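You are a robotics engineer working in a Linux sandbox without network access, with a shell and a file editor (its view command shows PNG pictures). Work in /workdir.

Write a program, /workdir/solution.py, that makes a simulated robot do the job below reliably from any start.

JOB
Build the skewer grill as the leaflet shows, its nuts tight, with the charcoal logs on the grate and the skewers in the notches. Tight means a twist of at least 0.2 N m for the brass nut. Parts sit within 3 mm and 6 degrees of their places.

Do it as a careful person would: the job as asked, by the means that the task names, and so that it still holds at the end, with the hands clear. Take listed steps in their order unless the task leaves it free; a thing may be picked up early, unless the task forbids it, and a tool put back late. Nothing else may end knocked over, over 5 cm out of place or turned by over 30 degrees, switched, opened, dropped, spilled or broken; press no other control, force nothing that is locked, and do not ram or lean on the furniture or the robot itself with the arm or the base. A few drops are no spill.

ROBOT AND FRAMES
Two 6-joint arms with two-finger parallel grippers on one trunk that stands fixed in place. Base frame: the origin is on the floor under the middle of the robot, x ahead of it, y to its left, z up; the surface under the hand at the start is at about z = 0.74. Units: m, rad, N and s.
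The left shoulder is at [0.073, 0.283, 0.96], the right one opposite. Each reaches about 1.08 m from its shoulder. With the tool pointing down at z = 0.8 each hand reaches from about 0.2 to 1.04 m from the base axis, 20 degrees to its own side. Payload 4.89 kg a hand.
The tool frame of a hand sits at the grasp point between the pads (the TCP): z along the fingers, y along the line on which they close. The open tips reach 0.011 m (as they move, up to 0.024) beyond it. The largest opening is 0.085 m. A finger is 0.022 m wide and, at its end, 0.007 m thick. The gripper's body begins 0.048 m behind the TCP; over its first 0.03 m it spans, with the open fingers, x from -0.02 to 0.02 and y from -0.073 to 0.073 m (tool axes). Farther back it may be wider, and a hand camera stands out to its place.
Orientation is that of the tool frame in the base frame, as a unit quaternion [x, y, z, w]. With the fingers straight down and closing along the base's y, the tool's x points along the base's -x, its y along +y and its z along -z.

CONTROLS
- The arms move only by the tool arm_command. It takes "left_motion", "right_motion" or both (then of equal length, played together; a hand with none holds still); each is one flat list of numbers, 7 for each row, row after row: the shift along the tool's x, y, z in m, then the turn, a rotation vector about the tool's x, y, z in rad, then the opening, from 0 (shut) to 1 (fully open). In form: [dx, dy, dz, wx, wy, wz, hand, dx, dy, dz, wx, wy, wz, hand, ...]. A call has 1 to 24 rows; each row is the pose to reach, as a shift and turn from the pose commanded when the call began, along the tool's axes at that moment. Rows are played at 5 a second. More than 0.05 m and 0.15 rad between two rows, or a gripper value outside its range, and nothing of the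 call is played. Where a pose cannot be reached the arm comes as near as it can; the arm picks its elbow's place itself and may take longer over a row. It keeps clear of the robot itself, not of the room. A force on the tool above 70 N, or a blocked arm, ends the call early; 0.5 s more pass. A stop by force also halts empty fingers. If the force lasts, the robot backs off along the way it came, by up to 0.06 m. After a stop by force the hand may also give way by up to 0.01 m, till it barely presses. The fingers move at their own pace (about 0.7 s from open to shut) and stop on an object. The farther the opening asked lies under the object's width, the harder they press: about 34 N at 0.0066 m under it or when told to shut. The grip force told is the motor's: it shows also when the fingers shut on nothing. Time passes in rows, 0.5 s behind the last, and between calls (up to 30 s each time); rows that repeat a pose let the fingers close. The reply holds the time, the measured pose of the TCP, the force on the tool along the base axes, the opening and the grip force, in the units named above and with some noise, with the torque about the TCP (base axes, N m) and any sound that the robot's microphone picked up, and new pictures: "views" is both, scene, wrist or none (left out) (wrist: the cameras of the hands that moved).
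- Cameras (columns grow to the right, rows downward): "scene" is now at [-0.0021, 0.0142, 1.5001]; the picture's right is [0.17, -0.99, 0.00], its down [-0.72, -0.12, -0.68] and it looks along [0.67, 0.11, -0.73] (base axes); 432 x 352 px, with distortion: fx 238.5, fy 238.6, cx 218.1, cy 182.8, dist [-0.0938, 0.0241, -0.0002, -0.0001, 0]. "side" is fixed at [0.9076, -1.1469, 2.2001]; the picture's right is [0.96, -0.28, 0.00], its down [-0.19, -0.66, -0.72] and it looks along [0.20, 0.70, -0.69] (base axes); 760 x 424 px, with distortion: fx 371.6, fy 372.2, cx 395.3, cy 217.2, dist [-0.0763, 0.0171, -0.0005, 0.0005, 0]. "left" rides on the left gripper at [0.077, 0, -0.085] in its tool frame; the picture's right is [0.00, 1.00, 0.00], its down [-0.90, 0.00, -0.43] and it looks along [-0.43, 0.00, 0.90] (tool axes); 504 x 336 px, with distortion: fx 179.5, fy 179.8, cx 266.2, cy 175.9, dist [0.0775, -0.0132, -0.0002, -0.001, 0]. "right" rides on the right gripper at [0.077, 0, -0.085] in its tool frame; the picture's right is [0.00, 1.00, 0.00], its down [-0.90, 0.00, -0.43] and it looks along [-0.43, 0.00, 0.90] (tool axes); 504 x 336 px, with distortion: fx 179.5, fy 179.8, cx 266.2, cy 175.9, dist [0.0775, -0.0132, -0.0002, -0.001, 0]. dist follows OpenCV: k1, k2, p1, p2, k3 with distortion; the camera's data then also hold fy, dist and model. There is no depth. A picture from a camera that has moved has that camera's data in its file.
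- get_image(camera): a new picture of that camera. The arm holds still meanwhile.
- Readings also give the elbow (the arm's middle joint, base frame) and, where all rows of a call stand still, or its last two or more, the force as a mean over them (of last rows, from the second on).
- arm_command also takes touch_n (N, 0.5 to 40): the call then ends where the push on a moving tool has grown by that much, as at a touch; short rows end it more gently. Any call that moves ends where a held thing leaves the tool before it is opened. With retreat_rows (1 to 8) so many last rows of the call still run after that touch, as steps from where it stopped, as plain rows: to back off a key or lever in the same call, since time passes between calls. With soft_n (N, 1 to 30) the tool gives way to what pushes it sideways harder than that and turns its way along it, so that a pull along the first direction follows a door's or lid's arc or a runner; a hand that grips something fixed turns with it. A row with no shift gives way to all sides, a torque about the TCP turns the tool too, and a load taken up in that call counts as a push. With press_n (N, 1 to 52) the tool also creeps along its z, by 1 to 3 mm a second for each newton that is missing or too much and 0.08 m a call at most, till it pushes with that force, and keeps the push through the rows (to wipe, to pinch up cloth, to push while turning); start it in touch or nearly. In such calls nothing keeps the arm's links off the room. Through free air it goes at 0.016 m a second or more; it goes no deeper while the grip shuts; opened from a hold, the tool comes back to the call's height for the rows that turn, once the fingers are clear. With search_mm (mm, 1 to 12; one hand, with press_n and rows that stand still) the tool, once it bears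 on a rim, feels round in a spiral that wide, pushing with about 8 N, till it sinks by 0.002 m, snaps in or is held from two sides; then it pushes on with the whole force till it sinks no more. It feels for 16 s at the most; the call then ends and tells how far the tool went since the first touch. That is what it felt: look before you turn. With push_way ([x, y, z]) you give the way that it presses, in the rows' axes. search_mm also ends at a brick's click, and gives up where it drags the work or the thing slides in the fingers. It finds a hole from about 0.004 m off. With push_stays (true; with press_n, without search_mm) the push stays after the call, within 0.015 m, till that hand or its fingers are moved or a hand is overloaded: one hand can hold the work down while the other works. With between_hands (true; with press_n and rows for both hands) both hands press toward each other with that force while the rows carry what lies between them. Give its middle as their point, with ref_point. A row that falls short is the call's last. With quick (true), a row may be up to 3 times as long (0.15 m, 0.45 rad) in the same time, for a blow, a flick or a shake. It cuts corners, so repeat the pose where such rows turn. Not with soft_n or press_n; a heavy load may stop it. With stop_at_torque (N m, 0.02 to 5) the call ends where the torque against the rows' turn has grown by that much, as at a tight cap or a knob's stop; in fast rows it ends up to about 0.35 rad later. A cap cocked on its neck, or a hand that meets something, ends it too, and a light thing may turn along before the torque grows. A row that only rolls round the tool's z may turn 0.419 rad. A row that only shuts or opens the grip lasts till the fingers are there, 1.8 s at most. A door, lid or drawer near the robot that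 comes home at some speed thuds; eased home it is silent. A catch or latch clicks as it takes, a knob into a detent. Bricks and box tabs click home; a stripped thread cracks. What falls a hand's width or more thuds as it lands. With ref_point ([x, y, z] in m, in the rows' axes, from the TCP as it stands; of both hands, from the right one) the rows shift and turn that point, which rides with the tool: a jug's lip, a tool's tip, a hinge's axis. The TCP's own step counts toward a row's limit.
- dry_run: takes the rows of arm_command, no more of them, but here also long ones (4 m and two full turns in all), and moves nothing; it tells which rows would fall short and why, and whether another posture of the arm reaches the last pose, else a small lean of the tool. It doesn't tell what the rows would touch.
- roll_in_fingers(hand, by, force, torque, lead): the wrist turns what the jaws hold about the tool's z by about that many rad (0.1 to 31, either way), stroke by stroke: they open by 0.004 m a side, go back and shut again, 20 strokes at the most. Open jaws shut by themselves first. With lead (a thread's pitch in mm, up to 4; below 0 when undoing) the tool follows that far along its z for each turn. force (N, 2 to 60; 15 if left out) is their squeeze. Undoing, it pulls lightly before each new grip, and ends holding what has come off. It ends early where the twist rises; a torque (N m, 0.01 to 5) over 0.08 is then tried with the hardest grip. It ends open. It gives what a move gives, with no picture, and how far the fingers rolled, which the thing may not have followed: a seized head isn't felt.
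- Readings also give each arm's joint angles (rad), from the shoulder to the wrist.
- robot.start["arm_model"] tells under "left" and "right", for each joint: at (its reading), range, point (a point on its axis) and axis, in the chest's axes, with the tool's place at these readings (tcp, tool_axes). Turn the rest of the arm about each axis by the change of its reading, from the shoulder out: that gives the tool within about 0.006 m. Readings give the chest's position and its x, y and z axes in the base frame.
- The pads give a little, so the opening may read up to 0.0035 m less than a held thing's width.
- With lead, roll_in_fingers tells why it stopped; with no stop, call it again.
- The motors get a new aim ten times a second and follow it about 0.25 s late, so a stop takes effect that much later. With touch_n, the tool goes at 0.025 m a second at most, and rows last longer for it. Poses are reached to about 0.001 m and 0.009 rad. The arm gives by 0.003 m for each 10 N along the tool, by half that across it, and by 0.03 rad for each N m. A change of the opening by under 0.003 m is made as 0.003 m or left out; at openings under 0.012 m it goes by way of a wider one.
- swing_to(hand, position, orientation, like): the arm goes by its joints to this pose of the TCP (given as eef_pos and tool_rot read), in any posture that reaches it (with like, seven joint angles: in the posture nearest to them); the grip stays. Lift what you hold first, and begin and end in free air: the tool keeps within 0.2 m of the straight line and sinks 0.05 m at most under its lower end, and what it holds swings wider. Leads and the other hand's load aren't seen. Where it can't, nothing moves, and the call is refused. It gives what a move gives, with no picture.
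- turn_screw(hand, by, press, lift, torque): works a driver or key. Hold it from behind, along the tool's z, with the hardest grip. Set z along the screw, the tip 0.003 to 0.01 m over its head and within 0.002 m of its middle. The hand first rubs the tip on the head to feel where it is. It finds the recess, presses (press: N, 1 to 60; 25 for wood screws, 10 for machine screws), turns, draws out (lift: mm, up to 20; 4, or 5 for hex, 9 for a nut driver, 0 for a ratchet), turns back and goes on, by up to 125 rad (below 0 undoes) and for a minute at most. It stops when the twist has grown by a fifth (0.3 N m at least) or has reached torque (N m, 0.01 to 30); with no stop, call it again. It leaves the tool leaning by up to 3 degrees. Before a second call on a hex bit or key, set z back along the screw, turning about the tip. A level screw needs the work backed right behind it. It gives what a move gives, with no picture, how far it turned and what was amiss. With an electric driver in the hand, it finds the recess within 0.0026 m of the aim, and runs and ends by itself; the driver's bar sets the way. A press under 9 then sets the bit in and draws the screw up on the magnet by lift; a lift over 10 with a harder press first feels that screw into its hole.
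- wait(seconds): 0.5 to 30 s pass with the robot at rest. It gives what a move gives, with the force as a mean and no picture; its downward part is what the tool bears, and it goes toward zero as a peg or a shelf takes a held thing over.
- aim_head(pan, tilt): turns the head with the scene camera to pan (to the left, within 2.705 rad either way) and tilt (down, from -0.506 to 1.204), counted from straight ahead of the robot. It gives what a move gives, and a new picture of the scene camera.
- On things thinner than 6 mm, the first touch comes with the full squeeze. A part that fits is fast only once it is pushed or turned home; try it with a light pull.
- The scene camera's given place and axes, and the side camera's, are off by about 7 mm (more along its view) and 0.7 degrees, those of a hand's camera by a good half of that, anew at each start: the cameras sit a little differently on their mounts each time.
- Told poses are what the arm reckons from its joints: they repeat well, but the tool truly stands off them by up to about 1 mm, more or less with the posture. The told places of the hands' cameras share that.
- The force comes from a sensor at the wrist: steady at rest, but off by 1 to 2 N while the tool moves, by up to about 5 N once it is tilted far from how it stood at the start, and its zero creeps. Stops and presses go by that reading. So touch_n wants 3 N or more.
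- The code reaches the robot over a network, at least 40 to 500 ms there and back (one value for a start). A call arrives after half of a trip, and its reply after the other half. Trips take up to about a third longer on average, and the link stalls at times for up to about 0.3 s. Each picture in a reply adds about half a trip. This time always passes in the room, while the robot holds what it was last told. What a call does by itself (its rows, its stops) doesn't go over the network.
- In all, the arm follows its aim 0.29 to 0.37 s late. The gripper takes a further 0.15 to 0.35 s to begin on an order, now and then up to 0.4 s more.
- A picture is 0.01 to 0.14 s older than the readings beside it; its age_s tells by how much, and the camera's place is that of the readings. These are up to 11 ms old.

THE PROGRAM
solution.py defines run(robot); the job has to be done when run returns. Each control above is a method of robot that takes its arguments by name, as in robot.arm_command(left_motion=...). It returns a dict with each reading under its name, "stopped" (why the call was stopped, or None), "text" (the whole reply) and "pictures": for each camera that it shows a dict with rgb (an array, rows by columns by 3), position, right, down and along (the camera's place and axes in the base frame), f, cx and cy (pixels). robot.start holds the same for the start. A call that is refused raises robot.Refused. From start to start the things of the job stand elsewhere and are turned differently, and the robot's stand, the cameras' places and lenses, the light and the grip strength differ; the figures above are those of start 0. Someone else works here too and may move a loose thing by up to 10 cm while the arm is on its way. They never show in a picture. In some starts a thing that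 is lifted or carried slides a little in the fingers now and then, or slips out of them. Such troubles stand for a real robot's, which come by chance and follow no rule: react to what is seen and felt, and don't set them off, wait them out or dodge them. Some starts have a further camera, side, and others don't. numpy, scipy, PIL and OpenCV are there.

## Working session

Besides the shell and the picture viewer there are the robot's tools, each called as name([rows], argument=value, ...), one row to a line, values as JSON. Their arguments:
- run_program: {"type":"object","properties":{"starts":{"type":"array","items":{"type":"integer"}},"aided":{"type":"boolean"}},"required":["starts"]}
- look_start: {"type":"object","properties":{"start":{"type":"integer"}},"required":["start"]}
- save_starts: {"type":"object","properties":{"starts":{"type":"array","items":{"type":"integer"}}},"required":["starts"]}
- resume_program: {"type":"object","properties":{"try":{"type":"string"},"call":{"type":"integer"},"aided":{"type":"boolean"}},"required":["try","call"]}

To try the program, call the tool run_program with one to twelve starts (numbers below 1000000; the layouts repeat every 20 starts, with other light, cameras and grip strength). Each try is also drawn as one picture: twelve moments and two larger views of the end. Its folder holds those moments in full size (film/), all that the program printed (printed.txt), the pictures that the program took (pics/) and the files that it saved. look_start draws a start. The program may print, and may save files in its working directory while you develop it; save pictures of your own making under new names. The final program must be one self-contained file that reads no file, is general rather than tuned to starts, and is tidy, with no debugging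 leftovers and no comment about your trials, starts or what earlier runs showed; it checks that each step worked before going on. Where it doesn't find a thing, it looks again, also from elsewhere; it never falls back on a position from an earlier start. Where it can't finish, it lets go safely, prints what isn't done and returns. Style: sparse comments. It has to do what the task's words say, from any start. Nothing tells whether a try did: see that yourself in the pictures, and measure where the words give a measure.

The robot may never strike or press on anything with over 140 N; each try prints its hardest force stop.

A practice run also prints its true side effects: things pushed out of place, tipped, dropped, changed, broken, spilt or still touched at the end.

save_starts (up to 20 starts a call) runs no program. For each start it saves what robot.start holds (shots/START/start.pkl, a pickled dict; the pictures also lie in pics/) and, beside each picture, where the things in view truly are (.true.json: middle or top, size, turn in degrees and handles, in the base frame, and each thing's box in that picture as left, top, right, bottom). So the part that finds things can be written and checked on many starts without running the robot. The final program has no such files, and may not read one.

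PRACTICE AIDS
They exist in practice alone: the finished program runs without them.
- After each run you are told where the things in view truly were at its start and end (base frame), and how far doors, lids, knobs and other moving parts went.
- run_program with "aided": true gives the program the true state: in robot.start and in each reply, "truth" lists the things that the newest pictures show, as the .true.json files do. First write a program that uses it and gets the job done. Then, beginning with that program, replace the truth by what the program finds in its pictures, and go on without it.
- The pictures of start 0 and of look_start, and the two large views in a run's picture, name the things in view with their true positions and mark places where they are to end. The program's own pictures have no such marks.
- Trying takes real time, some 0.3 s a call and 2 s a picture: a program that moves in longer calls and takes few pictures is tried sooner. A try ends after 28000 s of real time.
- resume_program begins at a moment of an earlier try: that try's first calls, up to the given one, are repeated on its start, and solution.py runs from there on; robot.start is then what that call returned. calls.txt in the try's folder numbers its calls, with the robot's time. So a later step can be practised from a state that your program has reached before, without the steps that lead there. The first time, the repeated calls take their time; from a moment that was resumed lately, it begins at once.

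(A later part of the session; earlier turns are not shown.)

```bash
cd /workdir && cat src/40_arm.py src/45_grips.py
```

```text
# ---------------------------------------------------------------- arms

DOWN = np.diag([-1.0, 1.0, -1.0, 1.0])
GRIPPERS = {}
NO_WAY = 100
SPAN = 0.811
WEDGE = Shape([np.vstack([box((-213, 213), (-4, 165), (0,)), box((-213, 213), (148, 165), (272,))])], step=12)


class Trouble(Exception):
    """Something went otherwise than planned; a new look may mend it."""


class Stuck(Exception):
    """The job cannot go on."""


def gripper(opening):
    key = round(opening / 0.002)
    if key not in GRIPPERS:
        GRIPPERS[key] = Shape(finger_solids(key * 0.002) + PALM + HOUSINGS, step=7)
    return GRIPPERS[key]


def clearance(shape, T, things, enough=0.03):
    """The least gap between a shape at T and the things; below zero where they overlap."""
    least, middle = enough, apply(T, shape.middle)
    for thing in things:
        other = WEDGE if thing.kind == 'leaflet' else thing.shape
        if np.linalg.norm(thing.middle - middle) > shape.radius + other.radius + enough:
            continue
        between = inv(thing.T) @ T
        for solid, points in ((other, apply(between, shape.points)), (shape, apply(inv(between), other.points))):
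            points = points[((points > solid.low - enough) & (points < solid.high + enough)).all(1)]
            if len(points):
                least = min(least, -solid.depth(points).max())
    return least


def lean_and_yaw(T):
    up = -T[:3, 2]
    lean = unit(np.cross((0, 0, 1), up)) * np.arccos(np.clip(up[2], -1, 1))
    return lean, yaw_of(twist(np.r_[0, 0, 0, -lean]) @ T @ DOWN)


def tool_pose(xyz, yaw, lean=(0, 0, 0)):
    return twist(np.r_[xyz, lean]) @ pose(yaw=yaw) @ DOWN


def told_tool(reply, side):
    T = pose(reply[side + '_eef_pos'])
    T[:3, :3] = Rotation.from_quat(reply[side + '_tool_rot']).as_matrix()
    return T


class Arm:
    def __init__(self, robot, side):
        self.robot, self.side, self.sign = robot, side, 1 if side == 'left' else -1
        model = robot.start['arm_model'][side]
        self.base = np.add(robot.start['chest position'], model['point'][0])
        self.camera = Camera(inv(told_tool(robot.start, side)) @ camera_pose(robot.start['pictures'][side]))
        self.grip, self.held, self.hold = STROKE, None, None
        self.read(robot.start)

    def read(self, reply):
        side = self.side
        self.T = told_tool(reply, side)
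        self.opening, self.force = reply[side + '_opening'], np.array(reply[side + '_force'])
        self.stopped, self.view = reply['stopped'], None
        picture = (reply.get('pictures') or {}).get(side)
        if picture:
            self.view = View(self.camera, picture, self.T, self.opening)
        if self.held:
            self.held.T = self.T @ self.hold
            if 'left the tool' in (self.stopped or '') or self.opening < 0.0015:
                kind, self.held = self.held.kind, None
                raise Trouble(f'the {kind} has slipped out of the fingers')

    def posture(self, T):
        """The arm's heading, how far it is stretched, and the turn of its last joint, for a tool pose."""
        wrist = T[:3, 3] - 0.242 * T[:3, 2] - self.base
        heading = np.arctan2(wrist[1], wrist[0]) + self.sign * np.arcsin(min(1, 0.134 / np.hypot(*wrist[:2])))
        c, s = np.cos(heading), np.sin(heading)
        joint = wrist - 0.1 * unit(np.cross(T[:3, 2], (-s, c, 0)))
        return heading, np.hypot(joint @ (c, s, 0), joint[2]), wrap(lean_and_yaw(T)[1] - heading)

    def strain(self, *poses):
        """Zero for easy poses, 1 at the limits of reach, more beyond them."""
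        postures = [self.posture(T) for T in poses]
        return max(max(0, (span - 0.7) / (SPAN - 0.702), (0.3 - span) / 0.1, (abs(roll) - 2.6) / 0.33) for _, span, roll in postures)

    def effort(self, T, lift):
        strain = self.strain(T, raised(T, lift))
        return strain ** 2 + NO_WAY * (strain > 1)

    def line(self, A, B, step=0.04):
        (lean_a, _), (lean_b, _) = lean_and_yaw(A), lean_and_yaw(B)
        (head_a, _, roll_a), (head_b, _, roll_b) = self.posture(A), self.posture(B)
        turn = abs(head_b + roll_b - head_a - roll_a) + 0.3 * abs(head_b - head_a) + np.linalg.norm(lean_b - lean_a)
        count = max(np.linalg.norm(B[:3, 3] - A[:3, 3]) / step, turn / 0.13, 1)
        if count <= 1.5:
            shares = np.arange(1, np.ceil(count) + 1) / np.ceil(count)
        else:
            shares = np.cumsum([0.5] + [1] * int(np.ceil(count - 1)) + [0.5])
        out = []
        for t in shares / shares[-1]:
            xyz, lean = A[:3, 3] + t * (B[:3, 3] - A[:3, 3]), lean_a + t * (lean_b - lean_a)
            heading = self.posture(tool_pose(xyz, 0, lean))[0]
            out.append(self.within_reach(tool_pose(xyz, heading + roll_a + t * (roll_b - roll_a), lean)))
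        return out

    def within_reach(self, T):
        for _ in range(3):
            T = pose(max(0, self.posture(T)[1] - SPAN) * unit((self.base - T[:3, 3]) * (1, 1, 0))) @ T
        return T

    def path(self, goals, step=0.04):
        return [T for A, B in zip([self.T] + goals, goals) for T in self.line(A, B, step)]

    def rows(self, poses):
        return [float(x) for T in poses for x in (*untwist(inv(self.T) @ T), self.grip / STROKE)]

    def move(self, *goals, step=0.04, look=False, grip=None):
        if grip is not None:
            self.grip = float(np.clip(grip, 0, STROKE))
        play({self: self.path(list(goals), step) if goals else [self.T]}, look)

    def feel(self, goal, force, look=False):
        """Moves slowly to the goal. Tells whether a touch ended the move."""
        play({self: self.path([goal], 0.005)}, look, touch_n=force)
        return self.stopped is not None

    def home_in(self, goal):
        """Moves till the ends of the held part lie as the goal has them."""
        ends = apply(self.hold, box(*zip(self.held.shape.low, self.held.shape.high)))
        for _ in range(4):
            self.move(goal)
            if abs(apply(self.T, ends) - apply(goal, ends))[:, :2].max() < 0.5 * MM:
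                break

    def roll(self, **options):
        reply = self.robot.roll_in_fingers(hand=self.side, **options)
        self.read(reply)
        self.grip = self.opening
        return reply.get('fingers rolled', 0)


def play(paths, look=False, **options):
    """Plays the arms' paths together. A touch that was asked for ends them early; any other stop is a trouble."""
    count = max(map(len, paths.values())) + look
    for first in range(0, count, 24):
        rows = range(first, min(first + 24, count))
        motions = {arm.side + '_motion': arm.rows([poses[min(i, len(poses) - 1)] for i in rows]) for arm, poses in paths.items()}
        if look and (options or rows[-1] == count - 1):
            options['views'] = 'wrist'
        reply = next(iter(paths)).robot.arm_command(**motions, **options)
        for arm in paths:
            arm.read(reply)
        if reply['stopped'] and 'touch_n' not in options:
            raise Trouble(f'an arm was stopped: {reply["stopped"]}')
        if reply['stopped']:
            break


# ---------------------------------------------------------------- grips

# For upright parts: the width between the pads, then heights of the finger tips and shifts along the part, the best first: mm.
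GRIPS = {'grate': (58, (5,), (-35, 35, 0)), 'log': (32, (5, 9), (0, -12, 12)), 'long brick': (18, (35, 47), (0, -15, 15, -30, 30)),
         'short brick': (18, (35, 47), (0, -15, 15)), 'rail': (4, (7,), (0, -46, 46)), 'nut': (25, (3,), (0,)),
         'skewer': (4, (5,), (80, -80))}
# For parts that lie any way: the lines on which the fingers can close, and the width there in mm.
JAWS = {'grate': [((Y,), 58), ((Z,), 18)], 'log': [(fan(Z, Y, 3, np.pi), 28), (fan(Y, Z, 3, np.pi), 32), ((X,), 60)],
        'long brick': [((Y,), 18), ((Z,), 60)], 'short brick': [((Y,), 18), ((Z,), 60)], 'rail': [((Y,), 4), ((Y, Z), 22)],
        'nut': [(fan(X, Y, 8, np.pi), 25), ((Z,), 14.2)], 'skewer': [(fan(Y, Z, 12, np.pi), 4)]}
WEIGHTS = {'grate': 4, 'rail': 2.8, 'long brick': 1.5, 'short brick': 1.2, 'log': 0.4, 'nut': 0.4, 'skewer': 0.3}
MOST_LEAN = 0.96

# A grasp is the tool's pose in the part's axes; a take adds the arm, the opening, and a slight lean that the grip undoes.
Grasp = collections.namedtuple('Grasp', 'cost T width')
Take = collections.namedtuple('Take', 'cost arm grasp opening approach')


def turns_of(kind):
    count = 12 if kind == 'nut' else 2
    return [pose(yaw=a) for a in np.arange(count) * 2 * np.pi / count]


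def pad_axes(tool):
    """Axes between the pads: y along the line on which they close, z as near to straight up as their plane allows."""
    close = tool[:3, 1]
    return axes(tool[:3, 3], close, unit(Z - close * close[2]))


def pinch(shift, width, tips, lean):
    """The tool's pose in an upright part's axes, leaning about the line on which the fingers close."""
    tip = np.array([shift - 11 * np.cos(lean) * np.sin(2 * lean), 0, tips + 11 * abs(np.sin(lean))]) * MM
    return pose(tip, pitch=lean) @ pose((0, 0, tip_reach(width * MM))) @ DOWN


@functools.cache
def upright_grasps(kind):
    """The grasps in which a part can be put in its place. A leaning hand holds a heavy part by its middle only."""
    width, heights, shifts = GRIPS[kind]
    leans = (0,) if kind == 'nut' else (0, -45, 45) if kind == 'grate' else (0, -15, 15, -30, 30)
    grasps = [Grasp((lean / 15) ** 2 + WEIGHTS[kind] * abs(shift) / 50 + 2 * (tips != heights[0]),
                    turn @ pinch(shift, width, tips, np.radians(lean)), width * MM)
              for turn, tips, shift, lean in itertools.product(turns_of(kind), heights, shifts, leans)
              if not (lean and shift and WEIGHTS[kind] > 2)]
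    return sorted(grasps, key=lambda grasp: grasp.cost)


def landing(kind, grasp, width):
    """The cheapest (cost, pose over the origin) in which to set a held part down: upright, or as near to it as can be."""
    shape, back, best = SHAPES[kind], -grasp[:3, 2], (NO_WAY, None)
    for (ups, regrips, slack), easy in itertools.product(RESTS[kind], (0.7, 0)):
        up = max(ups, key=lambda up: up @ back)
        lean = angle_between(up, back)
        tilt = np.clip(lean - easy, 0, slack)
        cost = 8 * regrips + 2 * (lean - tilt) ** 2 + 3 * tilt
        if lean - tilt < MOST_LEAN and cost < best[0]:
            up = Rotation.from_rotvec(unit(turning(up, back)) * tilt).apply(up)
            T = twist(np.r_[0, 0, 0, turning(up, Z)]) @ pose(-shape.middle)
            T = raised(T, -shape.lowest(T))
            if min(gripper(min(STROKE, width + spare)).lowest(T @ grasp) for spare in (0, 0.01)) > 0.0015:
                best = cost, T
    return best


def faces(shape, close, width):
    """Points of a part's middle plane where both pads would bear on it, and those where it is too thick for them."""
    plane = axes(shape.middle, close, unit(np.cross(close, X + 1e-6 * Y)))
    low, high = (f(apply(inv(plane), shape.corners), axis=0) for f in (np.min, np.max))
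    points = apply(plane, box(np.arange(low[0] + 0.0005, high[0], 0.001), (0,), np.arange(low[2] + 0.0005, high[2], 0.001)))
    bears, thick = ([shape.depth(points + side * (width / 2 + extra) * close) > 0 for side in (1, -1)] for extra in (-0.0005, 0.001))
    return points[np.all(bears, axis=0)], points[np.any(thick, axis=0)]


def pad_places(part, A, width, bearing, thick):
    """Grasps with the tool's axes along those of A, rated by how deep, how wide and how near its middle they hold the part."""
    (x, _, z), (thick_x, _, thick_z) = (apply(inv(A), points).T for points in (bearing, thick))
    centre = apply(inv(A), part.shape.inner.mean(0))[::2]
    found, step = [], min(0.006, part.shape.radius / 8)
    for aside in np.arange(np.ceil(x.min() / step), x.max() / step) * step:
        strip = np.stack([x, z], -1)[abs(x - aside) < 0.011]
        first = strip[:, 1].min(initial=1)
        last = min(strip[:, 1].max(initial=-1) + 0.008, thick_z[abs(thick_x - aside) < 0.013].min(initial=1) - 0.002)
        for tip in np.arange(first + 0.004, min(last, first + 0.045), 0.0025):
            patch = strip[(strip[:, 1] < tip) & (strip[:, 1] > tip - 0.038)]
            if len(patch) > 15:
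                load = WEIGHTS[part.kind] * np.linalg.norm(patch.mean(0) - centre) / np.linalg.norm(patch.std(0))
                cost = (load / 8) ** 2 + 4 * max(0, 1 - (tip - first) / 0.014) ** 2 + 40 * abs(patch[:, 0].mean() - aside)
                found += [(cost, len(patch), A @ pose((aside, 0, tip - tip_reach(width))))] * int(load < 16)
    most = max((area for _, area, _ in found), default=1)
    return [(cost + 2 * (1 - area / most) ** 2, T) for cost, area, T in found]


def any_grasps(part):
    """The grasps in which a part can be lifted as it lies and set down again, the cheapest first."""
    down, grasps = -part.T[2, :3], []
    for close, width in [(close, width * MM) for ways, width in JAWS[part.kind] for close in ways if abs(close @ down) < 0.75]:
        bearing, thick = faces(part.shape, close, width)
        plumb = axes(part.shape.middle, close, unit(down - close * (close @ down)))
        for lean in np.radians((0, -12, 12, -25, 25, -37, 37, -45, 45, -52, 52)):
            A = plumb @ pose(pitch=lean)
            tilt = angle_between(A[:3, 2], down)
            places = pad_places(part, A, width, bearing, thick) if tilt < MOST_LEAN else []
            for (cost, T), flip in itertools.product(places, (np.eye(4), pose(yaw=np.pi))):
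                if gripper(width).lowest(part.T @ T @ flip) > TABLE + 0.0015:
                    grasps.append(Grasp(cost + 2 * tilt ** 2 + landing(part.kind, T @ flip, width)[0], T @ flip, width))
    return sorted((grasp for grasp in grasps if grasp.cost < NO_WAY), key=lambda grasp: grasp.cost)


def fingertip_places(part, goal, failures):
    """Tool poses, in a part's axes, with the shut fingertips on its top and the hand leaning toward the goal: the best first."""
    points, normals, _ = part.shape.skin
    tops = apply(part.T, points[normals @ part.T[2, :3] > 0.85])
    tops = tops[np.unique((tops / 0.006).round(), axis=0, return_index=True)[1]]
    tops = tops[np.argsort(np.linalg.norm(tops - part.middle, axis=1))[:40]]
    pads = apply(pose((0, 0, tip_reach(0))), box((-11, 11), (-7, 7), (0,)) * MM)
    axis, rated = unit(np.cross(Z, apply(goal, part.shape.middle) - part.middle)), []
    for yaw, lean in itertools.product(np.arange(8) * np.pi / 4, (0, 0.35, 0.7)):
        T = tool_pose((0, 0, 0), yaw_of(part.T) + yaw, lean * axis)
        corners = apply(T, pads)
        tip = corners[corners[:, 2] < corners[:, 2].min() + 0.002].mean(0)
        for top in tops:
            tool = pose(top - tip) @ T
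            cost = 100 * np.linalg.norm((top - part.middle)[:2]) + 3 * lean ** 2 + sum(np.allclose(F, tool, atol=0.01) for F in failures[-8:])
            rated.append((cost, inv(part.T) @ tool))
    return [touch for _, touch in sorted(rated, key=lambda pair: pair[0])]


def hand_gap(T, opening, things):
    """The room round the hand at a pose; the table counts only where the hand all but touches it."""
    hand = gripper(opening)
    return clearance(hand, T, things) if hand.lowest(T) > TABLE + 0.0015 else -1
```

```bash
cd /workdir && sed -n 1,360p src/50_job.py
```

```text
# ---------------------------------------------------------------- the job

# Where the parts go, in the leaflet's order and the frame's own axes: mm and a turn.
PLACES = {
    'grate': [(0, 0, FLOOR, 0)],
    'log': [(u, 0, FLOOR + 18, 0) for u in (0, -70.5, 70.5)],
    'long brick': [(u, v, FLOOR, 0) for u in (-63.4, 63.4) for v in (-STUD_V, STUD_V)],
    'short brick': [(u, 0, FLOOR, QUARTER) for u in (-STUD_U, STUD_U)],
    'rail': [(0, v, POST, 0) for v in (-STUD_V, STUD_V)],
    'nut': [(u, v, POST + 5, 0) for u, v in ((STUD_U, STUD_V), (-STUD_U, -STUD_V), (STUD_U, -STUD_V), (-STUD_U, STUD_V))],
    'skewer': [(u, 0, POST + 2, QUARTER) for u in NOTCHES],
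}

# Heights over its seat at which a part meets its guides, under which it has gone in, and at which the fingers
# have to stop; then the shift allowed: mm.
Fit = collections.namedtuple('Fit', 'entry inside stop play')
FITS = {kind: Fit(*np.array(mm) * MM) for kind, mm in {
    'grate': (9, 6, 4.5, 4), 'log': (2, 4, 0, 2.3), 'long brick': (60, 8, 0, 4), 'short brick': (60, 8, 0, 4),
    'rail': (17, 6, 0, 4), 'nut': (12, 9, 0, 4), 'skewer': (10, 4, 0, 2.3)}.items()}

SURVEY = [(0.52, 0.15, 0, 0), (0.72, 0.15, 0, 0), (0.80, 0.38, 50, 10), (0.76, 0.58, -50, 0),
          (0.60, 0.40, -100, 15), (0.50, 0.55, -20, -10), (0.60, 0.42, 80, 10), (0.66, 0.36, 0, 20)]
HIGH = 1.05
CLEAR = TABLE + 0.135
TIGHT = 0.32
STEPS = 80

NEAR_FRAME = leeway(5, 5, 0.3, 1e-4, 1e-4, 0.03)
SEATED = leeway(5, 5, 0.2, 0.002, 0.002, 0.1)

# Where a part that did not go in is tried next: along and across it in mm, and a turn.
TRIALS = [(0, 0, 0), (0, 0, 0), (1.2, 0, 0), (-1.2, 0, 0), (0, 1.2, 0), (0, -1.2, 0), (0, 0, 0.008), (0, 0, -0.008)]


def seat_of(place):
    return pose(np.array(place[:3]) * MM, place[3])


class Job:
    def __init__(self, robot):
        self.robot = robot
        self.arms = [Arm(robot, 'left'), Arm(robot, 'right')]
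        self.fixtures, self.loose, self.placed = {}, [], {}
        self.table = self.frame_began = None
        self.active, self.failures = self.arms[0], []

    @property
    def frame(self):
        return self.fixtures['frame']

    def scene(self, *without):
        things = [*self.fixtures.values(), *self.loose, *self.placed.values()] + [arm.held for arm in self.arms if arm.held]
        return [t for t in things if t not in without]

    def open_places(self, kind):
        return [place for place in PLACES[kind] if (kind, place) not in self.placed]

    def missing(self, kind):
        return len(self.open_places(kind)) - sum(t.kind == kind for t in self.loose)

    def next_kind(self):
        return next((kind for kind in PLACES if self.open_places(kind)), None)

    def on_frame(self, part):
        return clearance(part.shape, part.T, [self.frame, *self.placed.values()]) < 0.004 or within(self.frame.footprint(), part.middle[:2])

    # -------- getting about

    @staticmethod
    def parking(arm):
        return tool_pose((0.45, 0.6 * arm.sign, 1.1), 0)

    def park(self, arm):
        if np.linalg.norm(arm.T[:3, 3] - self.parking(arm)[:3, 3]) > 0.02:
            arm.move(*self.route(arm, self.parking(arm)))

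    def route(self, arm, goal):
        """Up, across and down to the goal, round the leaflet if it is in the way."""
        carried = [(gripper(arm.opening), np.eye(4))] + [(arm.held.shape, arm.hold) for _ in [0] if arm.held]
        things, best = self.scene(arm.held), None
        hang = max(T[2, 3] - shape.lowest(T @ at) for shape, at in carried for T in (arm.T, goal))
        for lift, back in ((0, 0), (0, 0.1), (0.05, 0), (0, 0.2), (0.05, 0.2), (0, 0.3), (0.17, 0)):
            way = [raised(T, max(0, CLEAR + hang + lift - T[2, 3])) for T in (arm.T, goal)]
            if back:
                x = max(way[0][0, 3], way[1][0, 3]) - back
                way[1:1] = [pose((min(0, x - T[0, 3]), 0, 0)) @ T for T in way]
            poses = [T for A, B in zip(way, way[1:]) for T in arm.line(A, B)]
            gap = min(clearance(shape, T @ at, things) for shape, at in carried for T in poses)
            worth = min(gap, 0.015) - 0.1 * max(0, arm.strain(*poses) - 1)
            if best is None or worth > best[0] + 0.002:
                best = worth, way
            if worth >= 0.015:
                break
        way = [arm.T] + best[1]
        return [B for A, B in zip(way, way[1:]) if not np.allclose(A, B, atol=1e-3) and not np.allclose(B, goal, atol=1e-3)] + [goal]

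    def travel(self, arm, goal, **options):
        for other in self.arms:
            if other is not arm:
                self.park(other)
        self.active = arm
        if 'grip' in options and arm.T[2, 3] < CLEAR - 0.005:
            arm.move(raised(arm.T, CLEAR - arm.T[2, 3]))
        arm.move(*self.route(arm, goal), **options)

    # -------- looking

    def look_everywhere(self):
        left, right = self.arms
        if self.fixtures:
            self.park(self.active)
        play({arm: arm.path([tool_pose((*arm.T[:2, 3], HIGH + 0.03), 0)]) for arm in self.arms})
        views = []
        for x, y, yaw, pitch in SURVEY:
            goal = pose((x, y, HIGH), np.radians(yaw), np.radians(pitch)) @ DOWN
            play({left: left.path([goal]), right: right.path([pose((0, -0.62, 0)) @ goal])}, look=True)
            views += [arm.view for arm in self.arms]
        play({arm: arm.path([self.parking(arm)]) for arm in self.arms})
        return views, WORKTOP

    def look_round(self, spot):
        """Three pictures of a spot, from a little way off to three sides."""
        def poses(arm):
            heading = arm.posture(tool_pose((*spot, 0.97), 0))[0]
            goals = [pose((*spot, 0.97), heading + turn) @ pose((0.01, 0, 0)) @ DOWN for turn in (-1.8, 0, 1.8)]
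            return [self.drawn_in(arm, goal) for goal in goals]

        arm = min(self.arms, key=lambda a: a.strain(tool_pose((*spot, 0.97), 0)) + 0.5 * (a is not self.active))
        views = []
        for goal in poses(arm)[::1 if arm.posture(arm.T)[2] < 0 else -1]:
            self.travel(arm, goal, look=True, grip=STROKE)
            views.append(arm.view)
        return views, (spot[0] - 0.22, spot[0] + 0.22, spot[1] - 0.22, spot[1] + 0.22)

    def drawn_in(self, arm, goal):
        """The goal, moved toward the robot as far as reach and the leaflet call for."""
        back = unit((arm.base - goal[:3, 3]) * (1, 1, 0))
        for _ in range(15):
            if arm.posture(goal)[1] > 0.79 or clearance(gripper(STROKE), goal, self.fixtures.values()) < 0.02:
                goal = pose(0.02 * back) @ goal
        return goal

    def survey(self):
        views, area = self.look_everywhere()
        self.table = table_outline(views)
        rough = []
        for kind in ('leaflet', 'frame', 'board', 'grate', 'rail', 'short brick', 'long brick', 'log'):
            rough += guesses(kind, len(PLACES.get(kind, [0])), views, rough, self.table)
        fit([t for t in rough if t.kind not in ('grate', 'board')], views, rough, cameras=[arm.camera for arm in self.arms],
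            reaches=(6, 6, 5, 5, 4, 4, 3, 3, 2, 2, 1.5, 1))
        for kind in ('leaflet', 'frame', 'board'):
            self.find_fixture(kind, views, area)
        if 'frame' not in self.fixtures:
            raise Stuck('the frame is not in sight')
        for kind in ('grate', 'rail', 'short brick', 'long brick', 'log', 'skewer', 'nut'):
            count = len(PLACES[kind])
            for part in confirmed(guesses(kind, count + 2, views, self.scene(), self.table), count, views, self.scene(), self.table):
                self.admit(part, views)
        self.frame_began = self.frame.T[:3, 3]
        for arm in self.arms:
            self.calibrate(arm, [v for v in views if v.camera is arm.camera])
        skewers = [t for t in self.loose if t.kind == 'skewer']
        if skewers:
            views += self.look_round(np.mean([t.middle[:2] for t in skewers], axis=0))[0]
        for skewer in skewers:
            fit([skewer], views[-3:], self.scene())
            find_point(skewer, views, self.scene())

    def calibrate(self, arm, views):
        """Finds how a hand camera sits, from close pictures of the frame with the wrist turned five ways."""
        spot = (*self.frame.T[:2, 3] + (-0.03, 0.09 * arm.sign), 0.92)
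        for turn in (2.6, 1.3, 0, -1.3, -2.6):
            self.travel(arm, self.drawn_in(arm, tool_pose(spot, arm.posture(tool_pose(spot, 0))[0] + turn)), look=True)
            views.append(arm.view)
        steady = [t for t in self.scene() if t.kind in ('frame', 'long brick', 'short brick', 'rail', 'log')]
        fit(steady, views, self.scene(), cameras=[arm.camera], reaches=(3, 2, 2, 1.5, 1, 1, 1, 1))
        note('camera', arm.side, untwist(arm.camera.error) * 1000, 'frame', self.frame.T[:2, 3] * 1000)  #DBG

    def take_stock(self, views, area):
        """Checks what is believed to lie in an area against new pictures, and looks there for what is missing."""
        def in_area(xy, margin=0.0):
            return (xy > np.add(area[::2], margin)).all(-1) & (xy < np.add(area[1::2], -margin)).all(-1)

        def stays(thing):
            if not in_area(thing.middle[:2], 0.03):
                return True
            if thing is self.frame:
                return self.frame_stays(nearest_views(views, thing))
            began = thing.T
            score = settle(thing, nearest_views(views, thing), self.scene(), level_leeway(thing), ROUGH)
            note('    stays', thing.kind, untwist(inv(began) @ thing.T) * 1000, score)  #DBG
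            if score is None or score < 0.6:
                thing.T = began
            return score is None or score >= 0.4

        def gather():
            for kind in PLACES:
                while self.missing(kind) > 0:
                    part = hunt(kind, views, self.scene(), self.table, lambda xy: in_area(xy) & within(self.table, xy, 0.005))
                    if part is None:
                        break
                    self.admit(part, views)

        for kind in ('leaflet', 'frame', 'board'):
            if kind not in self.fixtures or not stays(self.fixtures[kind]):
                self.find_fixture(kind, views, area)
        gather()
        before = self.scene()
        self.loose = [t for t in self.loose if stays(t)]
        if area is not WORKTOP and in_area(self.frame.middle[:2], 0.18):
            self.inspect(views)
        if self.scene() != before:
            gather()

    def admit(self, part, views):
        """Lists a part that has been found: as placed if it sits in an open place, else as loose."""
        if part.kind == 'skewer':
            find_point(part, views, self.scene())
        place = next((place for place in self.open_places(part.kind) if part.kind != 'nut' and self.sits(part, place)), None)
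        if place:
            self.placed[part.kind, place] = part
        else:
            self.loose.append(part)

    def find_fixture(self, kind, views, area):
        old = self.fixtures.get(kind)
        known = [t for t in self.fixtures.values() if t is not old]
        for new in confirmed(guesses(kind, 3, views, known, self.table, area), 1, views, known, self.table):
            self.fixtures[kind] = new
            if old and kind == 'frame':
                new.T = max((new.T @ turn for turn in turns_of(kind)), key=lambda T: T[:3, 0] @ old.T[:3, 0])
                self.carry_placed(old.T)

    def carry_placed(self, frame_was):
        for part in self.placed.values():
            part.T = self.frame.T @ inv(frame_was) @ part.T

    def uncovered(self):
        """The kinds whose placed parts can still be taken out again."""
        kinds = {kind for kind, _ in self.placed}
        covers = {'grate': 'log', 'log': 'skewer', 'long brick': 'rail', 'short brick': 'rail', 'rail': 'nut', 'nut': 'nut'}
        return [kind for kind in kinds if covers.get(kind) not in kinds]

    def seats(self, part, place):
        """The ways round in which a part may sit, in the frame's axes; the skewers all point the same way."""
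        seats = [seat_of(place) @ turn for turn in turns_of(part.kind)]
        skewers = [t for t in self.placed.values() if t.kind == part.kind == 'skewer' and t is not part]
        return [T for T in seats if all((self.frame.T @ T)[:3, 0] @ t.T[:3, 0] > 0 for t in skewers[:1])]

    def nearest_seat(self, part, place):
        return max((self.frame.T @ seat for seat in self.seats(part, place)), key=lambda T: T[:3, 0] @ part.T[:3, 0])

    def misfit(self, part, place):
        """A part's shift and turn from its place."""
        return untwist(inv(self.nearest_seat(part, place)) @ part.T) * (1, 1, 1, part.kind != 'skewer', 1, part.kind != 'nut')

    def sits(self, part, place):
        off, fit_ = self.misfit(part, place), FITS[part.kind]
        return np.hypot(*off[:2]) < fit_.play and abs(off[2]) < min(fit_.inside, 0.004) and abs(off[3:]).max() < 0.08

    def inspect(self, views):
        """Placed parts that are not seen in their places count as missing."""
        for (kind, place), part in list(self.placed.items()):
            if kind in self.uncovered():
                part.T = self.nearest_seat(part, place)
                score = settle(part, views, self.scene(), SEATED, ROUGH)
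                note('  sits', kind, place[:2], self.misfit(part, place) * 1000, score)  #DBG
                if score is not None and (score < 0.5 or not self.sits(part, place)):
                    note('UNPLACED', kind, place)  #DBG
                    del self.placed[kind, place]

    def frame_stays(self, views):
        """Fits the frame, together with the finished steps that give good edges. Tells whether it was there."""
        frame, began = self.frame, self.frame.T
        seats = {part: inv(began) @ part.T for part in self.placed.values()}
        riders = [t for t in seats if t.kind in ('grate', 'long brick', 'short brick', 'rail') and not self.open_places(t.kind)]
        frame.T = pose((*began[:2, 3], TABLE), yaw_of(began))
        self.carry_placed(began)
        fit([frame], views, self.scene(), NEAR_FRAME, riders=riders)
        score = evidence([frame, *riders], views, self.scene())
        note('  frame', untwist(inv(began) @ frame.T) * 1000, score)  #DBG
        there = score is None or score > 0.45
        frame.T = frame.T if there else began
        for part, seat in seats.items():
            part.T = frame.T @ seat
        return there

    def sight_frame(self, arm):
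        if not self.frame_stays([arm.view]):
            raise Trouble('the frame is not where it was')

    def sight_loose(self, arm, part, close=False):
        """Only a close picture tells which side of a nut is up."""
        began = part.T  #DBG
        score = settle(part, [arm.view], self.scene(), level_leeway(part))
        note('  part', untwist(inv(began) @ part.T) * 1000, score)  #DBG
        if close and part.kind == 'nut' and score is not None:
            turned = Thing('nut', part.T @ turn_about(part.shape.middle, np.pi * X))
            if (settle(turned, [arm.view], self.scene(part), level_leeway(turned)) or 0) > max(score + 0.1, 0.6):
                part.T = turned.T
                raise Trouble('the nut lies the other way up')
        if score is not None and score < 0.45:
            self.loose.remove(part)
            raise Trouble(f'the {part.kind} is not where it was')

    def sight_held(self, arm):
        """Once lifted, a part may slide down in the fingers, or swing about them if it is held off its middle."""
        part, began = arm.held, arm.held.T
        pads = inv(began) @ pad_axes(arm.T)
        lever = apply(inv(pads), part.shape.middle)[0]
        best = settle(part, [arm.view], self.scene(), leeway(0.1, 0.2, 0.1, 5e-4, 1e-3, 0.004, pads), FINE[2:]), part.T
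        nudges = [pose((0, 0, -drop)) for drop in (0.002, 0.007, 0.012) if part.kind != 'skewer']
        nudges += [pose(pitch=swing * np.sign(lever)) for swing in (0.05, 0.15, 0.3, 0.5, 0.8) if abs(lever) > 0.02]
        sliding = leeway(0.1 + 30 * abs(lever), 0.2, 5, 5e-4, 0.003 + abs(lever), 0.004, pads)
        for nudge in nudges:
            if best[0] is not None and best[0] < (0.45 if part.kind == 'skewer' else 0.85):
                part.T = began @ pads @ nudge @ inv(pads)
                score = settle(part, [arm.view], self.scene(), sliding, ROUGH) or 0
                if score > best[0] + 0.12 and part.middle[2] < apply(began, part.shape.middle)[2]:
                    best = score, part.T
        score, part.T = best
        note('  held', untwist(inv(began) @ part.T) * 1000, score, 'F', arm.force, 'open', arm.opening * 1000)  #DBG
        lost = score is not None and score < 0.35
        part.T = began if lost else part.T
        arm.hold = inv(arm.T) @ part.T
        if lost or angle_between(part.T[:3, 2], began[:3, 2]) > 0.08:
            raise Trouble(f'the {part.kind} does not sit in the fingers as it should')

    def search(self, spot):
        """Looks at a spot, then at the frame, then everywhere, till no part is missing. What turns up far off is looked at again."""
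        for look in (lambda: self.look_round(spot), lambda: self.look_round(self.frame.T[:2, 3]), self.look_everywhere):
            known, (views, area) = self.scene(), look()
            self.take_stock(views, area)
            for part in [t for t in self.loose if t not in known]:
                if part in self.loose and (area is WORKTOP or np.linalg.norm(part.middle[:2] - np.reshape(area, (2, 2)).mean(1)) > 0.1):
                    self.loose.remove(part)
                    self.take_stock(*self.look_round(part.middle[:2]))
            if not any(self.missing(kind) > 0 for kind in PLACES):
                return

    # -------- choosing what to do

    def ways_to_take(self, part, grasps):
        """The takes that the arms can make of a part, the cheapest first."""
        others, takes = self.scene(part), []
        for grasp in grasps:
            if len(takes) > 24 and grasp.cost > min(take.cost for take in takes) + 3 or len(takes) > 150:
                break
            way = pad_axes(part.T @ grasp.T)[:3, 2]
            for roll in (0, 0.05, -0.05, 0.1, -0.1, 0.15, -0.15)[:7 if part.upright and not self.on_frame(part) else 1]:
                approach = pose(roll=roll) @ grasp.T
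                tool = part.T @ approach
                efforts = {arm: arm.effort(tool, 0.045) + 0.3 * (arm is not self.active) for arm in self.arms}
                openings = [min(STROKE, grasp.width + spare) for spare in (0.03, 0.02, 0.012, 0.007) if spare > 2.5 * abs(roll) * part.shape.high[2]]
                if min(efforts.values()) >= NO_WAY or -tool[2, 2] < np.cos(MOST_LEAN) or not openings or hand_gap(tool, grasp.width, others) < 0.0005:
                    continue
                gap, opening = max((min(hand_gap(tool, opening, others), (opening - grasp.width) / 2, 0.01), opening) for opening in openings)
                if gap > 0.001 and all(hand_gap(pose(back * way) @ tool, opening, self.scene()) > 0.0005 for back in (0.0, 0.02, 0.05)):
```

```bash
cd /workdir && sed -n 360,700p src/50_job.py
```

```text
                if gap > 0.001 and all(hand_gap(pose(back * way) @ tool, opening, self.scene()) > 0.0005 for back in (0.0, 0.02, 0.05)):
                    for arm in [arm for arm in self.arms if efforts[arm] < NO_WAY]:
                        eye = apply(raised(tool, 0.03), arm.camera.mount[:3, 3])
                        cost = grasp.cost + efforts[arm] + 20 * abs(roll) + 4 * (1 - gap / 0.01) ** 2
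                        cost += 2 * hidden_from(eye, apply(part.T, part.shape.inner[:30]), others).mean()
                        cost += 3 * sum(np.allclose(T, tool, atol=0.03) for T in self.failures)
                        takes.append(Take(cost, arm, grasp, opening, approach))
                    break
        return sorted(takes, key=lambda take: take.cost)

    def upright_takes(self, part):
        return self.ways_to_take(part, upright_grasps(part.kind)) if part.upright or part.kind == 'skewer' else []

    def best_way(self, part, takes, place):
        """The cheapest (cost, take, seat) that brings a part to a place."""
        best, fit_ = (NO_WAY, None, None), FITS[part.kind]
        if clearance(part.shape, self.frame.T @ seat_of(place), [t for t in self.loose if t is not part]) < 0.001:
            return best
        for take, seat in itertools.product(takes, self.seats(part, place)):
            arm, grasp = take.arm, take.grasp
            if take.cost < best[0]:
                tool = self.frame.T @ seat @ grasp.T
                roll = arm.posture(tool)[2]
                cost = take.cost + arm.effort(tool, fit_.entry + 0.005)
                cost += 0.1 * abs(roll) + 0.1 * abs(roll - arm.posture(part.T @ grasp.T)[2])
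                if cost < best[0] and hand_gap(raised(tool, fit_.stop), grasp.width + 0.008, self.scene(part)) > 0.001:
                    best = (cost, take, seat)
        return best

    def resting_place(self, arm, part, grasp, width, keep_clear=()):
        """The cheapest (cost, pose) in which to set a part down on the open table, where both arms reach it."""
        best, others = (NO_WAY, None), self.scene(part) + list(keep_clear)
        level = landing(part.kind, grasp, width)[1]
        if level is None:
            level = inv(pose(part.middle)) @ part.T
            level = raised(level, -part.shape.lowest(level))
        cells = np.stack(np.mgrid[0.3:1.0:0.005, -0.7:0.7:0.005], -1)
        free = within(self.table, cells, 0.01)
        for thing in others:
            free &= ~within(thing.footprint(), cells, -0.03 * (thing.kind == 'leaflet'))
        room = cv2.distanceTransform(np.pad(free[1:-1, 1:-1], 1).astype(np.uint8), cv2.DIST_L2, 3) * 0.005
        outline = apply(level, box(np.linspace(part.shape.low[0], part.shape.high[0], 9), *zip(part.shape.low[1:], part.shape.high[1:])))
        spots, options = cells[::6, ::6].reshape(-1, 2), []
        for yaw in np.arange(12) * np.pi / 6:
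            index = ((spots[:, None] + apply(pose(yaw=yaw), outline)[:, :2] - cells[0, 0]) / 0.005).round().astype(int)
            least = room[tuple(np.clip(index, 0, np.array(room.shape) - 1).T)].min(0)
            cost = 4 * (1 - np.minimum(least / 0.08, 1)) ** 2 + 3 * np.linalg.norm(spots - (0.55, 0), axis=1)
            options += [(cost[i], *spots[i], yaw) for i in np.flatnonzero(least > 0.012)]
        for cost, x, y, yaw in sorted(options)[:500]:
            goal = pose((x, y, TABLE), yaw) @ level
            tool = goal @ grasp
            cost += arm.effort(tool, 0.1) + 3 * sum(np.allclose(T, tool, atol=0.05) for T in self.failures)
            if cost < best[0] and clearance(part.shape, goal, others) > 0.012 and clearance(gripper(width + 0.01), tool, others) > 0.008:
                best = cost, goal
        return best

    def fetch(self, kind):
        """Brings one part of a kind to its place, or to where it can be taken better. What lies astray comes first."""
        strays = [t for t in self.loose if self.on_frame(t) or t.kind == kind and (not t.upright or t.bottom > TABLE + 0.012)]
        first = max(strays, key=lambda t: t.middle[2] + 0.015 * (t.kind != kind), default=None)
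        if first and first.kind != kind:
            return self.make_way(first)
        parts, places = [t for t in self.loose if t.kind == kind], self.open_places(kind)
        takes = {part: self.upright_takes(part) for part in parts}
        ways = {(part, place): self.best_way(part, takes[part], place) for part in parts for place in places}
        pairs = min((list(zip(parts, order)) for order in itertools.permutations(places)), key=lambda ps: sum(ways[p][0] for p in ps))
        part, place = min(pairs, key=lambda pair: (pair[0] is not first, ways[pair][0]))
        cost, take, seat = ways[part, place]
        if take is None:
            near = [place for place in places if (abs(self.misfit(part, place)) < (0.025, 0.025, 0.004, 0.1, 0.1, 0.5)).all()]
            return self.slide(part, [self.nearest_seat(part, place) for place in near]) or self.make_way(part)
        note('choose', kind, part.T[:2, 3] * 1000, place[:2], cost, take.arm.side, 'lean', round(np.degrees(angle_between(-take.grasp.T[:3, 2], Z))), 'gcost', take.grasp.cost, 'open', take.opening * 1000, 'roll', untwist(take.approach @ inv(take.grasp.T))[3])  #DBG
        self.take(part, take)
        self.put(take.arm, place, seat)

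    def make_way(self, part, *keep_clear):
        """Brings a part out onto the open table, or else a neighbour that hems it in."""
        gaps = {t: clearance(part.shape, part.T, [t], 0.1) for t in self.loose if t is not part}
        for thing in [part] + [t for t in sorted(gaps, key=gaps.get)[:2] if gaps[t] < 0.06]:
            if self.set_aside(thing, keep_clear) or self.slide(thing, self.ways_out(thing, keep_clear)):
                return
        raise Stuck(f'a {part.kind} lies where no hand can take it')

    def set_aside(self, part, keep_clear):
        takes = self.upright_takes(part) or self.ways_to_take(part, any_grasps(part))
        ways = [(take, *self.resting_place(take.arm, part, take.grasp.T, take.grasp.width, keep_clear)) for take in takes[:8]]
        take, cost, goal = min(ways, key=lambda way: way[0].cost + way[1], default=(None, None, None))
        if goal is not None:
            note('shift', part.kind, part.middle * 1000, 'up', part.T[2, :3] * 100, 'to', goal[:3, 3] * 1000, goal[2, :3] * 100, take.cost, cost, take.arm.side, 'w', take.grasp.width * 1000, take.opening * 1000, 'tool', (part.T @ take.approach)[:3, 2] * 100)  #DBG
            self.take(part, take)
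            self.lay_down(take.arm, goal)
            self.search(apply(goal, part.shape.middle)[:2])
        return goal is not None

    def ways_out(self, part, keep_clear):
        """The poses to which a part can be slid along the table, the least crowded first."""
        others = [t for t in self.scene(part) + list(keep_clear) if t.top > part.bottom + 0.002]
        least, rated = min(clearance(part.shape, part.T, others), 0.002) - 0.001, []
        for way, far in itertools.product(fan(X, Y, 12), (0.04, 0.07)):
            path = [pose(way * far * share) @ part.T for share in (0.1, 0.3, 0.6, 1)]
            gaps = [clearance(part.shape, T, others, 0.06) for T in path]
            if min(gaps) > least and gaps[-1] > gaps[0] + 0.01 and within(self.table, apply(path[-1], part.shape.middle)[:2], 0.04):
                rated.append((gaps[-1] - 0.1 * far, path[-1]))
        return [goal for _, goal in sorted(rated, key=lambda pair: -pair[0]) if part.bottom < TABLE + 0.012]

    def slide(self, part, goals):
        """Drags a part, with the shut fingertips on its top, to the first goal that leaves the hand room. Tells whether one did."""
        for goal in goals * (part.kind != 'skewer'):
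            for touch in fingertip_places(part, goal, self.failures):
                tools = [part.T @ touch, goal @ touch]
                arm = min(self.arms, key=lambda arm: arm.strain(*tools))
                path = [tools[0] @ pose((0, 0, -back)) for back in (0.001, 0.02, 0.06)] + [goal @ touch @ pose((0, 0, -back)) for back in (0.001, 0.03)]
                if arm.strain(*path) < 1 and hand_gap(path[0], 0, [part]) > 0 and all(hand_gap(T, 0, self.scene(part)) > 0.002 for T in path):
                    note('slide', part.kind, part.middle * 1000, 'up', part.T[2, :3] * 100, 'by', untwist(inv(part.T) @ goal) * 1000, arm.side, 'at', touch[:3, 3] * 1000, 'tool', tools[0][:3, 2] * 100, tools[0][:3, 1] * 100)  #DBG
                    self.drag(arm, part, touch, goal)
                    return True
        return False

    def pull_needed(self):
        """The least pull on the empty frame, in its own axes, that brings all four studs within easy reach."""
        def worst(pull):
            tools = [self.frame.T @ pose(pull) @ seat_of(place) @ pinch(0, 25, 3, 0) for place in PLACES['nut']]
            return max(min(arm.posture(raised(tool, 0.017))[1] for arm in self.arms) for tool in tools)

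        pulls = [np.array(way) * d for d in np.arange(0, 0.043, 0.003) for way in ((1, 0, 0), (-1, 0, 0), (0, 1, 0), (0, -1, 0))]
        allowed = [pull for pull in pulls if np.linalg.norm(apply(self.frame.T, pull) - self.frame_began) < 0.043]
        if worst((0, 0, 0)) < 0.802 or not allowed:
            return None
        pull = min(allowed, key=lambda pull: max(worst(pull), 0.79) + 0.01 * np.linalg.norm(pull))
        return pull if np.linalg.norm(pull) > 0.005 else None

    def draw_frame_near(self, pull):
        """Clears the way, then hooks the shut fingers behind the kerb and draws the frame along the table."""
        moved = Thing('frame', self.frame.T @ pose(pull))
        for thing in self.loose:
            if clearance(thing.shape, thing.T, [moved], 0.1) < min(0.025, clearance(thing.shape, thing.T, [self.frame], 0.1) - 0.005):
                return self.make_way(thing, moved)
        way = unit(pull)
        start = way * (0.099, 0.0155, 0) + (0, 0, (FLOOR + 2.5) * MM + tip_reach(0))
        hooks = [pose(start, np.arctan2(way[1], way[0]) + turn) @ DOWN for turn in (0, np.pi)]
        arm, hook = min(itertools.product(self.arms, hooks), key=lambda pair: pair[0].effort(self.frame.T @ pair[1], 0.08))
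        note('pull', pull * 1000, arm.side)  #DBG
        self.travel(arm, raised(self.frame.T @ hook, 0.08), look=True, grip=0)
        self.sight_frame(arm)
        arm.move(raised(self.frame.T @ hook, 0.015), step=0.02)
        if not arm.feel(self.frame.T @ hook, 5):
            arm.feel(self.frame.T @ pose(pull + 0.006 * way) @ hook, 40)
            note('  pulled', arm.stopped, arm.force)  #DBG
            arm.move(pose(-0.006 * self.frame.T[:3, :3] @ way) @ arm.T)
            self.frame.T = self.frame.T @ pose(way * (way @ apply(inv(self.frame.T), arm.T[:3, 3]) - way @ start))
        self.take_stock(*self.look_round(self.frame.T[:2, 3]))

    # -------- taking and putting

    def take(self, part, take):
        _, arm, grasp, opening, approach = take
        way = pad_axes(part.T @ grasp.T)[:3, 2]

        def tool(height=0.0):
            return pose(height * way / way[2]) @ part.T @ approach

        self.failures.append(tool())
        tips = gripper(grasp.width).lowest(tool())
        low = part.top + 0.015 - tips
        self.travel(arm, tool(max(CLEAR - tips, low + 0.02)), look=True, grip=max(opening, 0.06 * (not self.on_frame(part))))
        self.sight_loose(arm, part)
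        if self.on_frame(part):
            low = max(low, TABLE + STUD * MM + 0.01 - tips)
        arm.move(tool(low), look=True, grip=opening)
        self.sight_loose(arm, part, close=True)
        arm.move(tool(low - 0.008))
        if arm.feel(tool(), 6, look=True) and arm.T[2, 3] > tool(0.003)[2, 3]:
            arm.move(tool(low), step=0.02)
            raise Trouble(f'the fingers met something beside the {part.kind}')
        self.sight_loose(arm, part)
        arm.move(grip=0, look=True)
        note('  shut', arm.opening * 1000, arm.force, untwist(inv(tool()) @ arm.T) * 1000)  #DBG
        if not max(0.002, grasp.width - 0.006) < arm.opening < grasp.width + 0.003:
            self.release(arm, opening)
            raise Trouble(f'the fingers did not close on the {part.kind}')
        lift = max(0.03, (TABLE + STUD * MM - part.bottom) * self.on_frame(part))
        part.T = arm.T @ twist(untwist(inv(arm.T) @ tool()) * (1, 0, 1, 0, 1, 0)) @ inv(grasp.T)
        began = part.T  #DBG
        fit([part], [arm.view], self.scene(), leeway(3, 1, 0.1, 5e-4, 1e-3, 0.02, inv(part.T) @ pad_axes(arm.T)), (2, 1.5, 1, 1))
        note('  gripped', untwist(inv(began) @ part.T) * 1000)  #DBG
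        self.loose.remove(part)
        arm.held, arm.hold, down = part, inv(arm.T) @ part.T, arm.T
        if arm.feel(raised(down, lift), 15, look=True):
            arm.feel(down, 15)
            self.release(arm)
            raise Trouble(f'the {part.kind} is caught')
        self.sight_held(arm)

    def drag(self, arm, part, touch, goal):
        def backed(tool, back):
            return tool @ pose((0, 0, -back))

        self.failures.append(part.T @ touch)
        self.travel(arm, backed(part.T @ touch, 0.06), look=True, grip=0)
        self.sight_loose(arm, part)
        arm.move(backed(part.T @ touch, 0.012), step=0.02)
        touched = arm.feel(backed(part.T @ touch, -0.005), 4)
        note('  touch', touched, untwist(inv(part.T @ touch) @ arm.T) * 1000, arm.force)  #DBG
        if touched and np.linalg.norm((arm.T - part.T @ touch)[:3, 3]) < 0.005:
            play({arm: [arm.T] * 4 + arm.path([goal @ inv(part.T) @ arm.T], 0.005)}, press_n=10, push_way=(-arm.T[2, :3]).tolist())
            note('  dragged', arm.stopped, untwist(inv(goal @ touch) @ arm.T) * 1000, arm.force)  #DBG
        arm.move(backed(arm.T, 0.03), step=0.02)
        self.loose.remove(part)
        self.search(apply(goal, part.shape.middle)[:2])

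    def release(self, arm, opening=None):
        arm.held = None
        arm.move(grip=opening or arm.opening + 0.008)
        arm.move(pose(pad_axes(arm.T)[:3, 2] * max(0.05, CLEAR - arm.T[2, 3])) @ arm.T, step=0.02)

    def lay_down(self, arm, goal):
        tool = goal @ inv(arm.hold)
        self.travel(arm, raised(tool, 0.1))
        arm.feel(raised(tool, -0.015), 5)
        note('  laid', untwist(inv(goal) @ arm.held.T) * 1000)  #DBG
        self.release(arm)

    def put(self, arm, place, seat):
        part = arm.held
        entry, inside, _, _ = FITS[part.kind]

        def tool(height, trial=(0, 0, 0)):
            return self.frame.T @ seat @ pose((trial[0] * MM, trial[1] * MM, height), trial[2]) @ inv(arm.hold)

        def sight():
            self.sight_held(arm)
            self.sight_frame(arm)

        self.travel(arm, tool(max(entry + 0.015, (STUD + 15 - place[2]) * MM)), look=True)
        sight()
        for trial in TRIALS:
            arm.move(tool(entry + 0.005), step=0.02, look=True)
            sight()
            arm.home_in(tool(entry + 0.003, trial))
            note('  off', self.misfit(part, place) * 1000, trial)  #DBG
            arm.feel(tool(0 if part.kind == 'skewer' else -0.003, trial), 6)
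            off = self.misfit(part, place)
            note('  in', arm.stopped, off * 1000, arm.force)  #DBG
            if off[2] < inside:
                break
        else:
            raise Trouble(f'the {part.kind} does not go into its place')
        if part.kind == 'nut':
            self.screw(arm)
        part.T = self.frame.T @ seat
        self.placed[part.kind, place] = part
        self.release(arm)

    def screw(self, arm):
        """Runs the nut down till the twist rises, which takes some six turns; else it is taken off again."""
        def turn(way, most, **options):
            rolled = 0
            for _ in range(5):
                rolled += abs(arm.roll(by=way * min(31, most + 1 - rolled), lead=way * 1.0, **options))
                note('  screw', arm.stopped, rolled, arm.T[2, 3] * 1000, arm.force, arm.opening * 1000)  #DBG
                if arm.stopped or rolled > most:
                    break
            return rolled

        rolled = turn(1, 55, torque=TIGHT)
        if rolled > 25 and 'twist' in (arm.stopped or ''):
            return
        turn(-1, rolled + 12)
        if abs(arm.opening - 0.024) < 0.003:
            arm.move(grip=0)
        else:
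            self.release(arm)
        raise Trouble('the nut did not run down its stud')

    # -------- the whole job

    def recover(self):
        """Frees the hand and looks at what has happened."""
        arm = self.active
        spot = arm.T[:2, 3]
        if arm.held:
            part = arm.held
            goal = self.resting_place(arm, part, inv(arm.hold), arm.opening)[1]
            if goal is None:
                raise Stuck(f'there is no room to set the {part.kind} down')
            self.lay_down(arm, goal)
            self.take_stock(*self.look_round(part.middle[:2]))
        self.search(spot)
        if self.placed and within(self.frame.footprint(), spot, -0.08):
            self.take_stock(*self.look_round(self.frame.T[:2, 3]))

    def build(self):
        self.survey()
        troubled = False
        for _ in range(STEPS):
            kind = self.next_kind()
            try:
                if troubled:
                    self.recover()
                    troubled = False
                elif kind is None:
                    return
                elif not self.placed and self.pull_needed() is not None and not any(map(self.on_frame, self.loose)):
                    self.draw_frame_near(self.pull_needed())
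                elif self.missing(kind) == len(self.open_places(kind)):
                    self.search(self.frame.T[:2, 3])
                    if self.missing(kind) == len(self.open_places(kind)) > 0:
                        raise Stuck(f'a {kind} cannot be found')
                else:
                    self.fetch(kind)
                    if not self.open_places(kind):
                        self.take_stock(*self.look_round(self.frame.T[:2, 3]))
            except (Trouble, self.robot.Refused) as trouble:
                note('TROUBLE', trouble, self.active.T[:3, 3] * 1000)  #DBG
                troubled = True

    def finish(self):
        for arm in sorted(self.arms, key=lambda a: a is not self.active):
            if arm.held:
                arm.feel(raised(arm.T, TABLE - 0.01 - arm.held.shape.lowest(arm.held.T)), 5)
                self.release(arm)
            self.park(arm)


def run(robot):
    job = Job(robot)
    try:
        job.build()
    except (Stuck, Trouble, robot.Refused) as reason:
        print(f'Stopped: {reason}.')
    try:
        job.finish()
    except (Trouble, robot.Refused) as reason:
        print(f'The arms are not parked: {reason}.')
    left = [f'{len(job.open_places(kind))} x {kind}' for kind in PLACES if job.open_places(kind)]
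    print('Not in place: ' + ', '.join(left) + '.' if left else 'The grill is built.')
```

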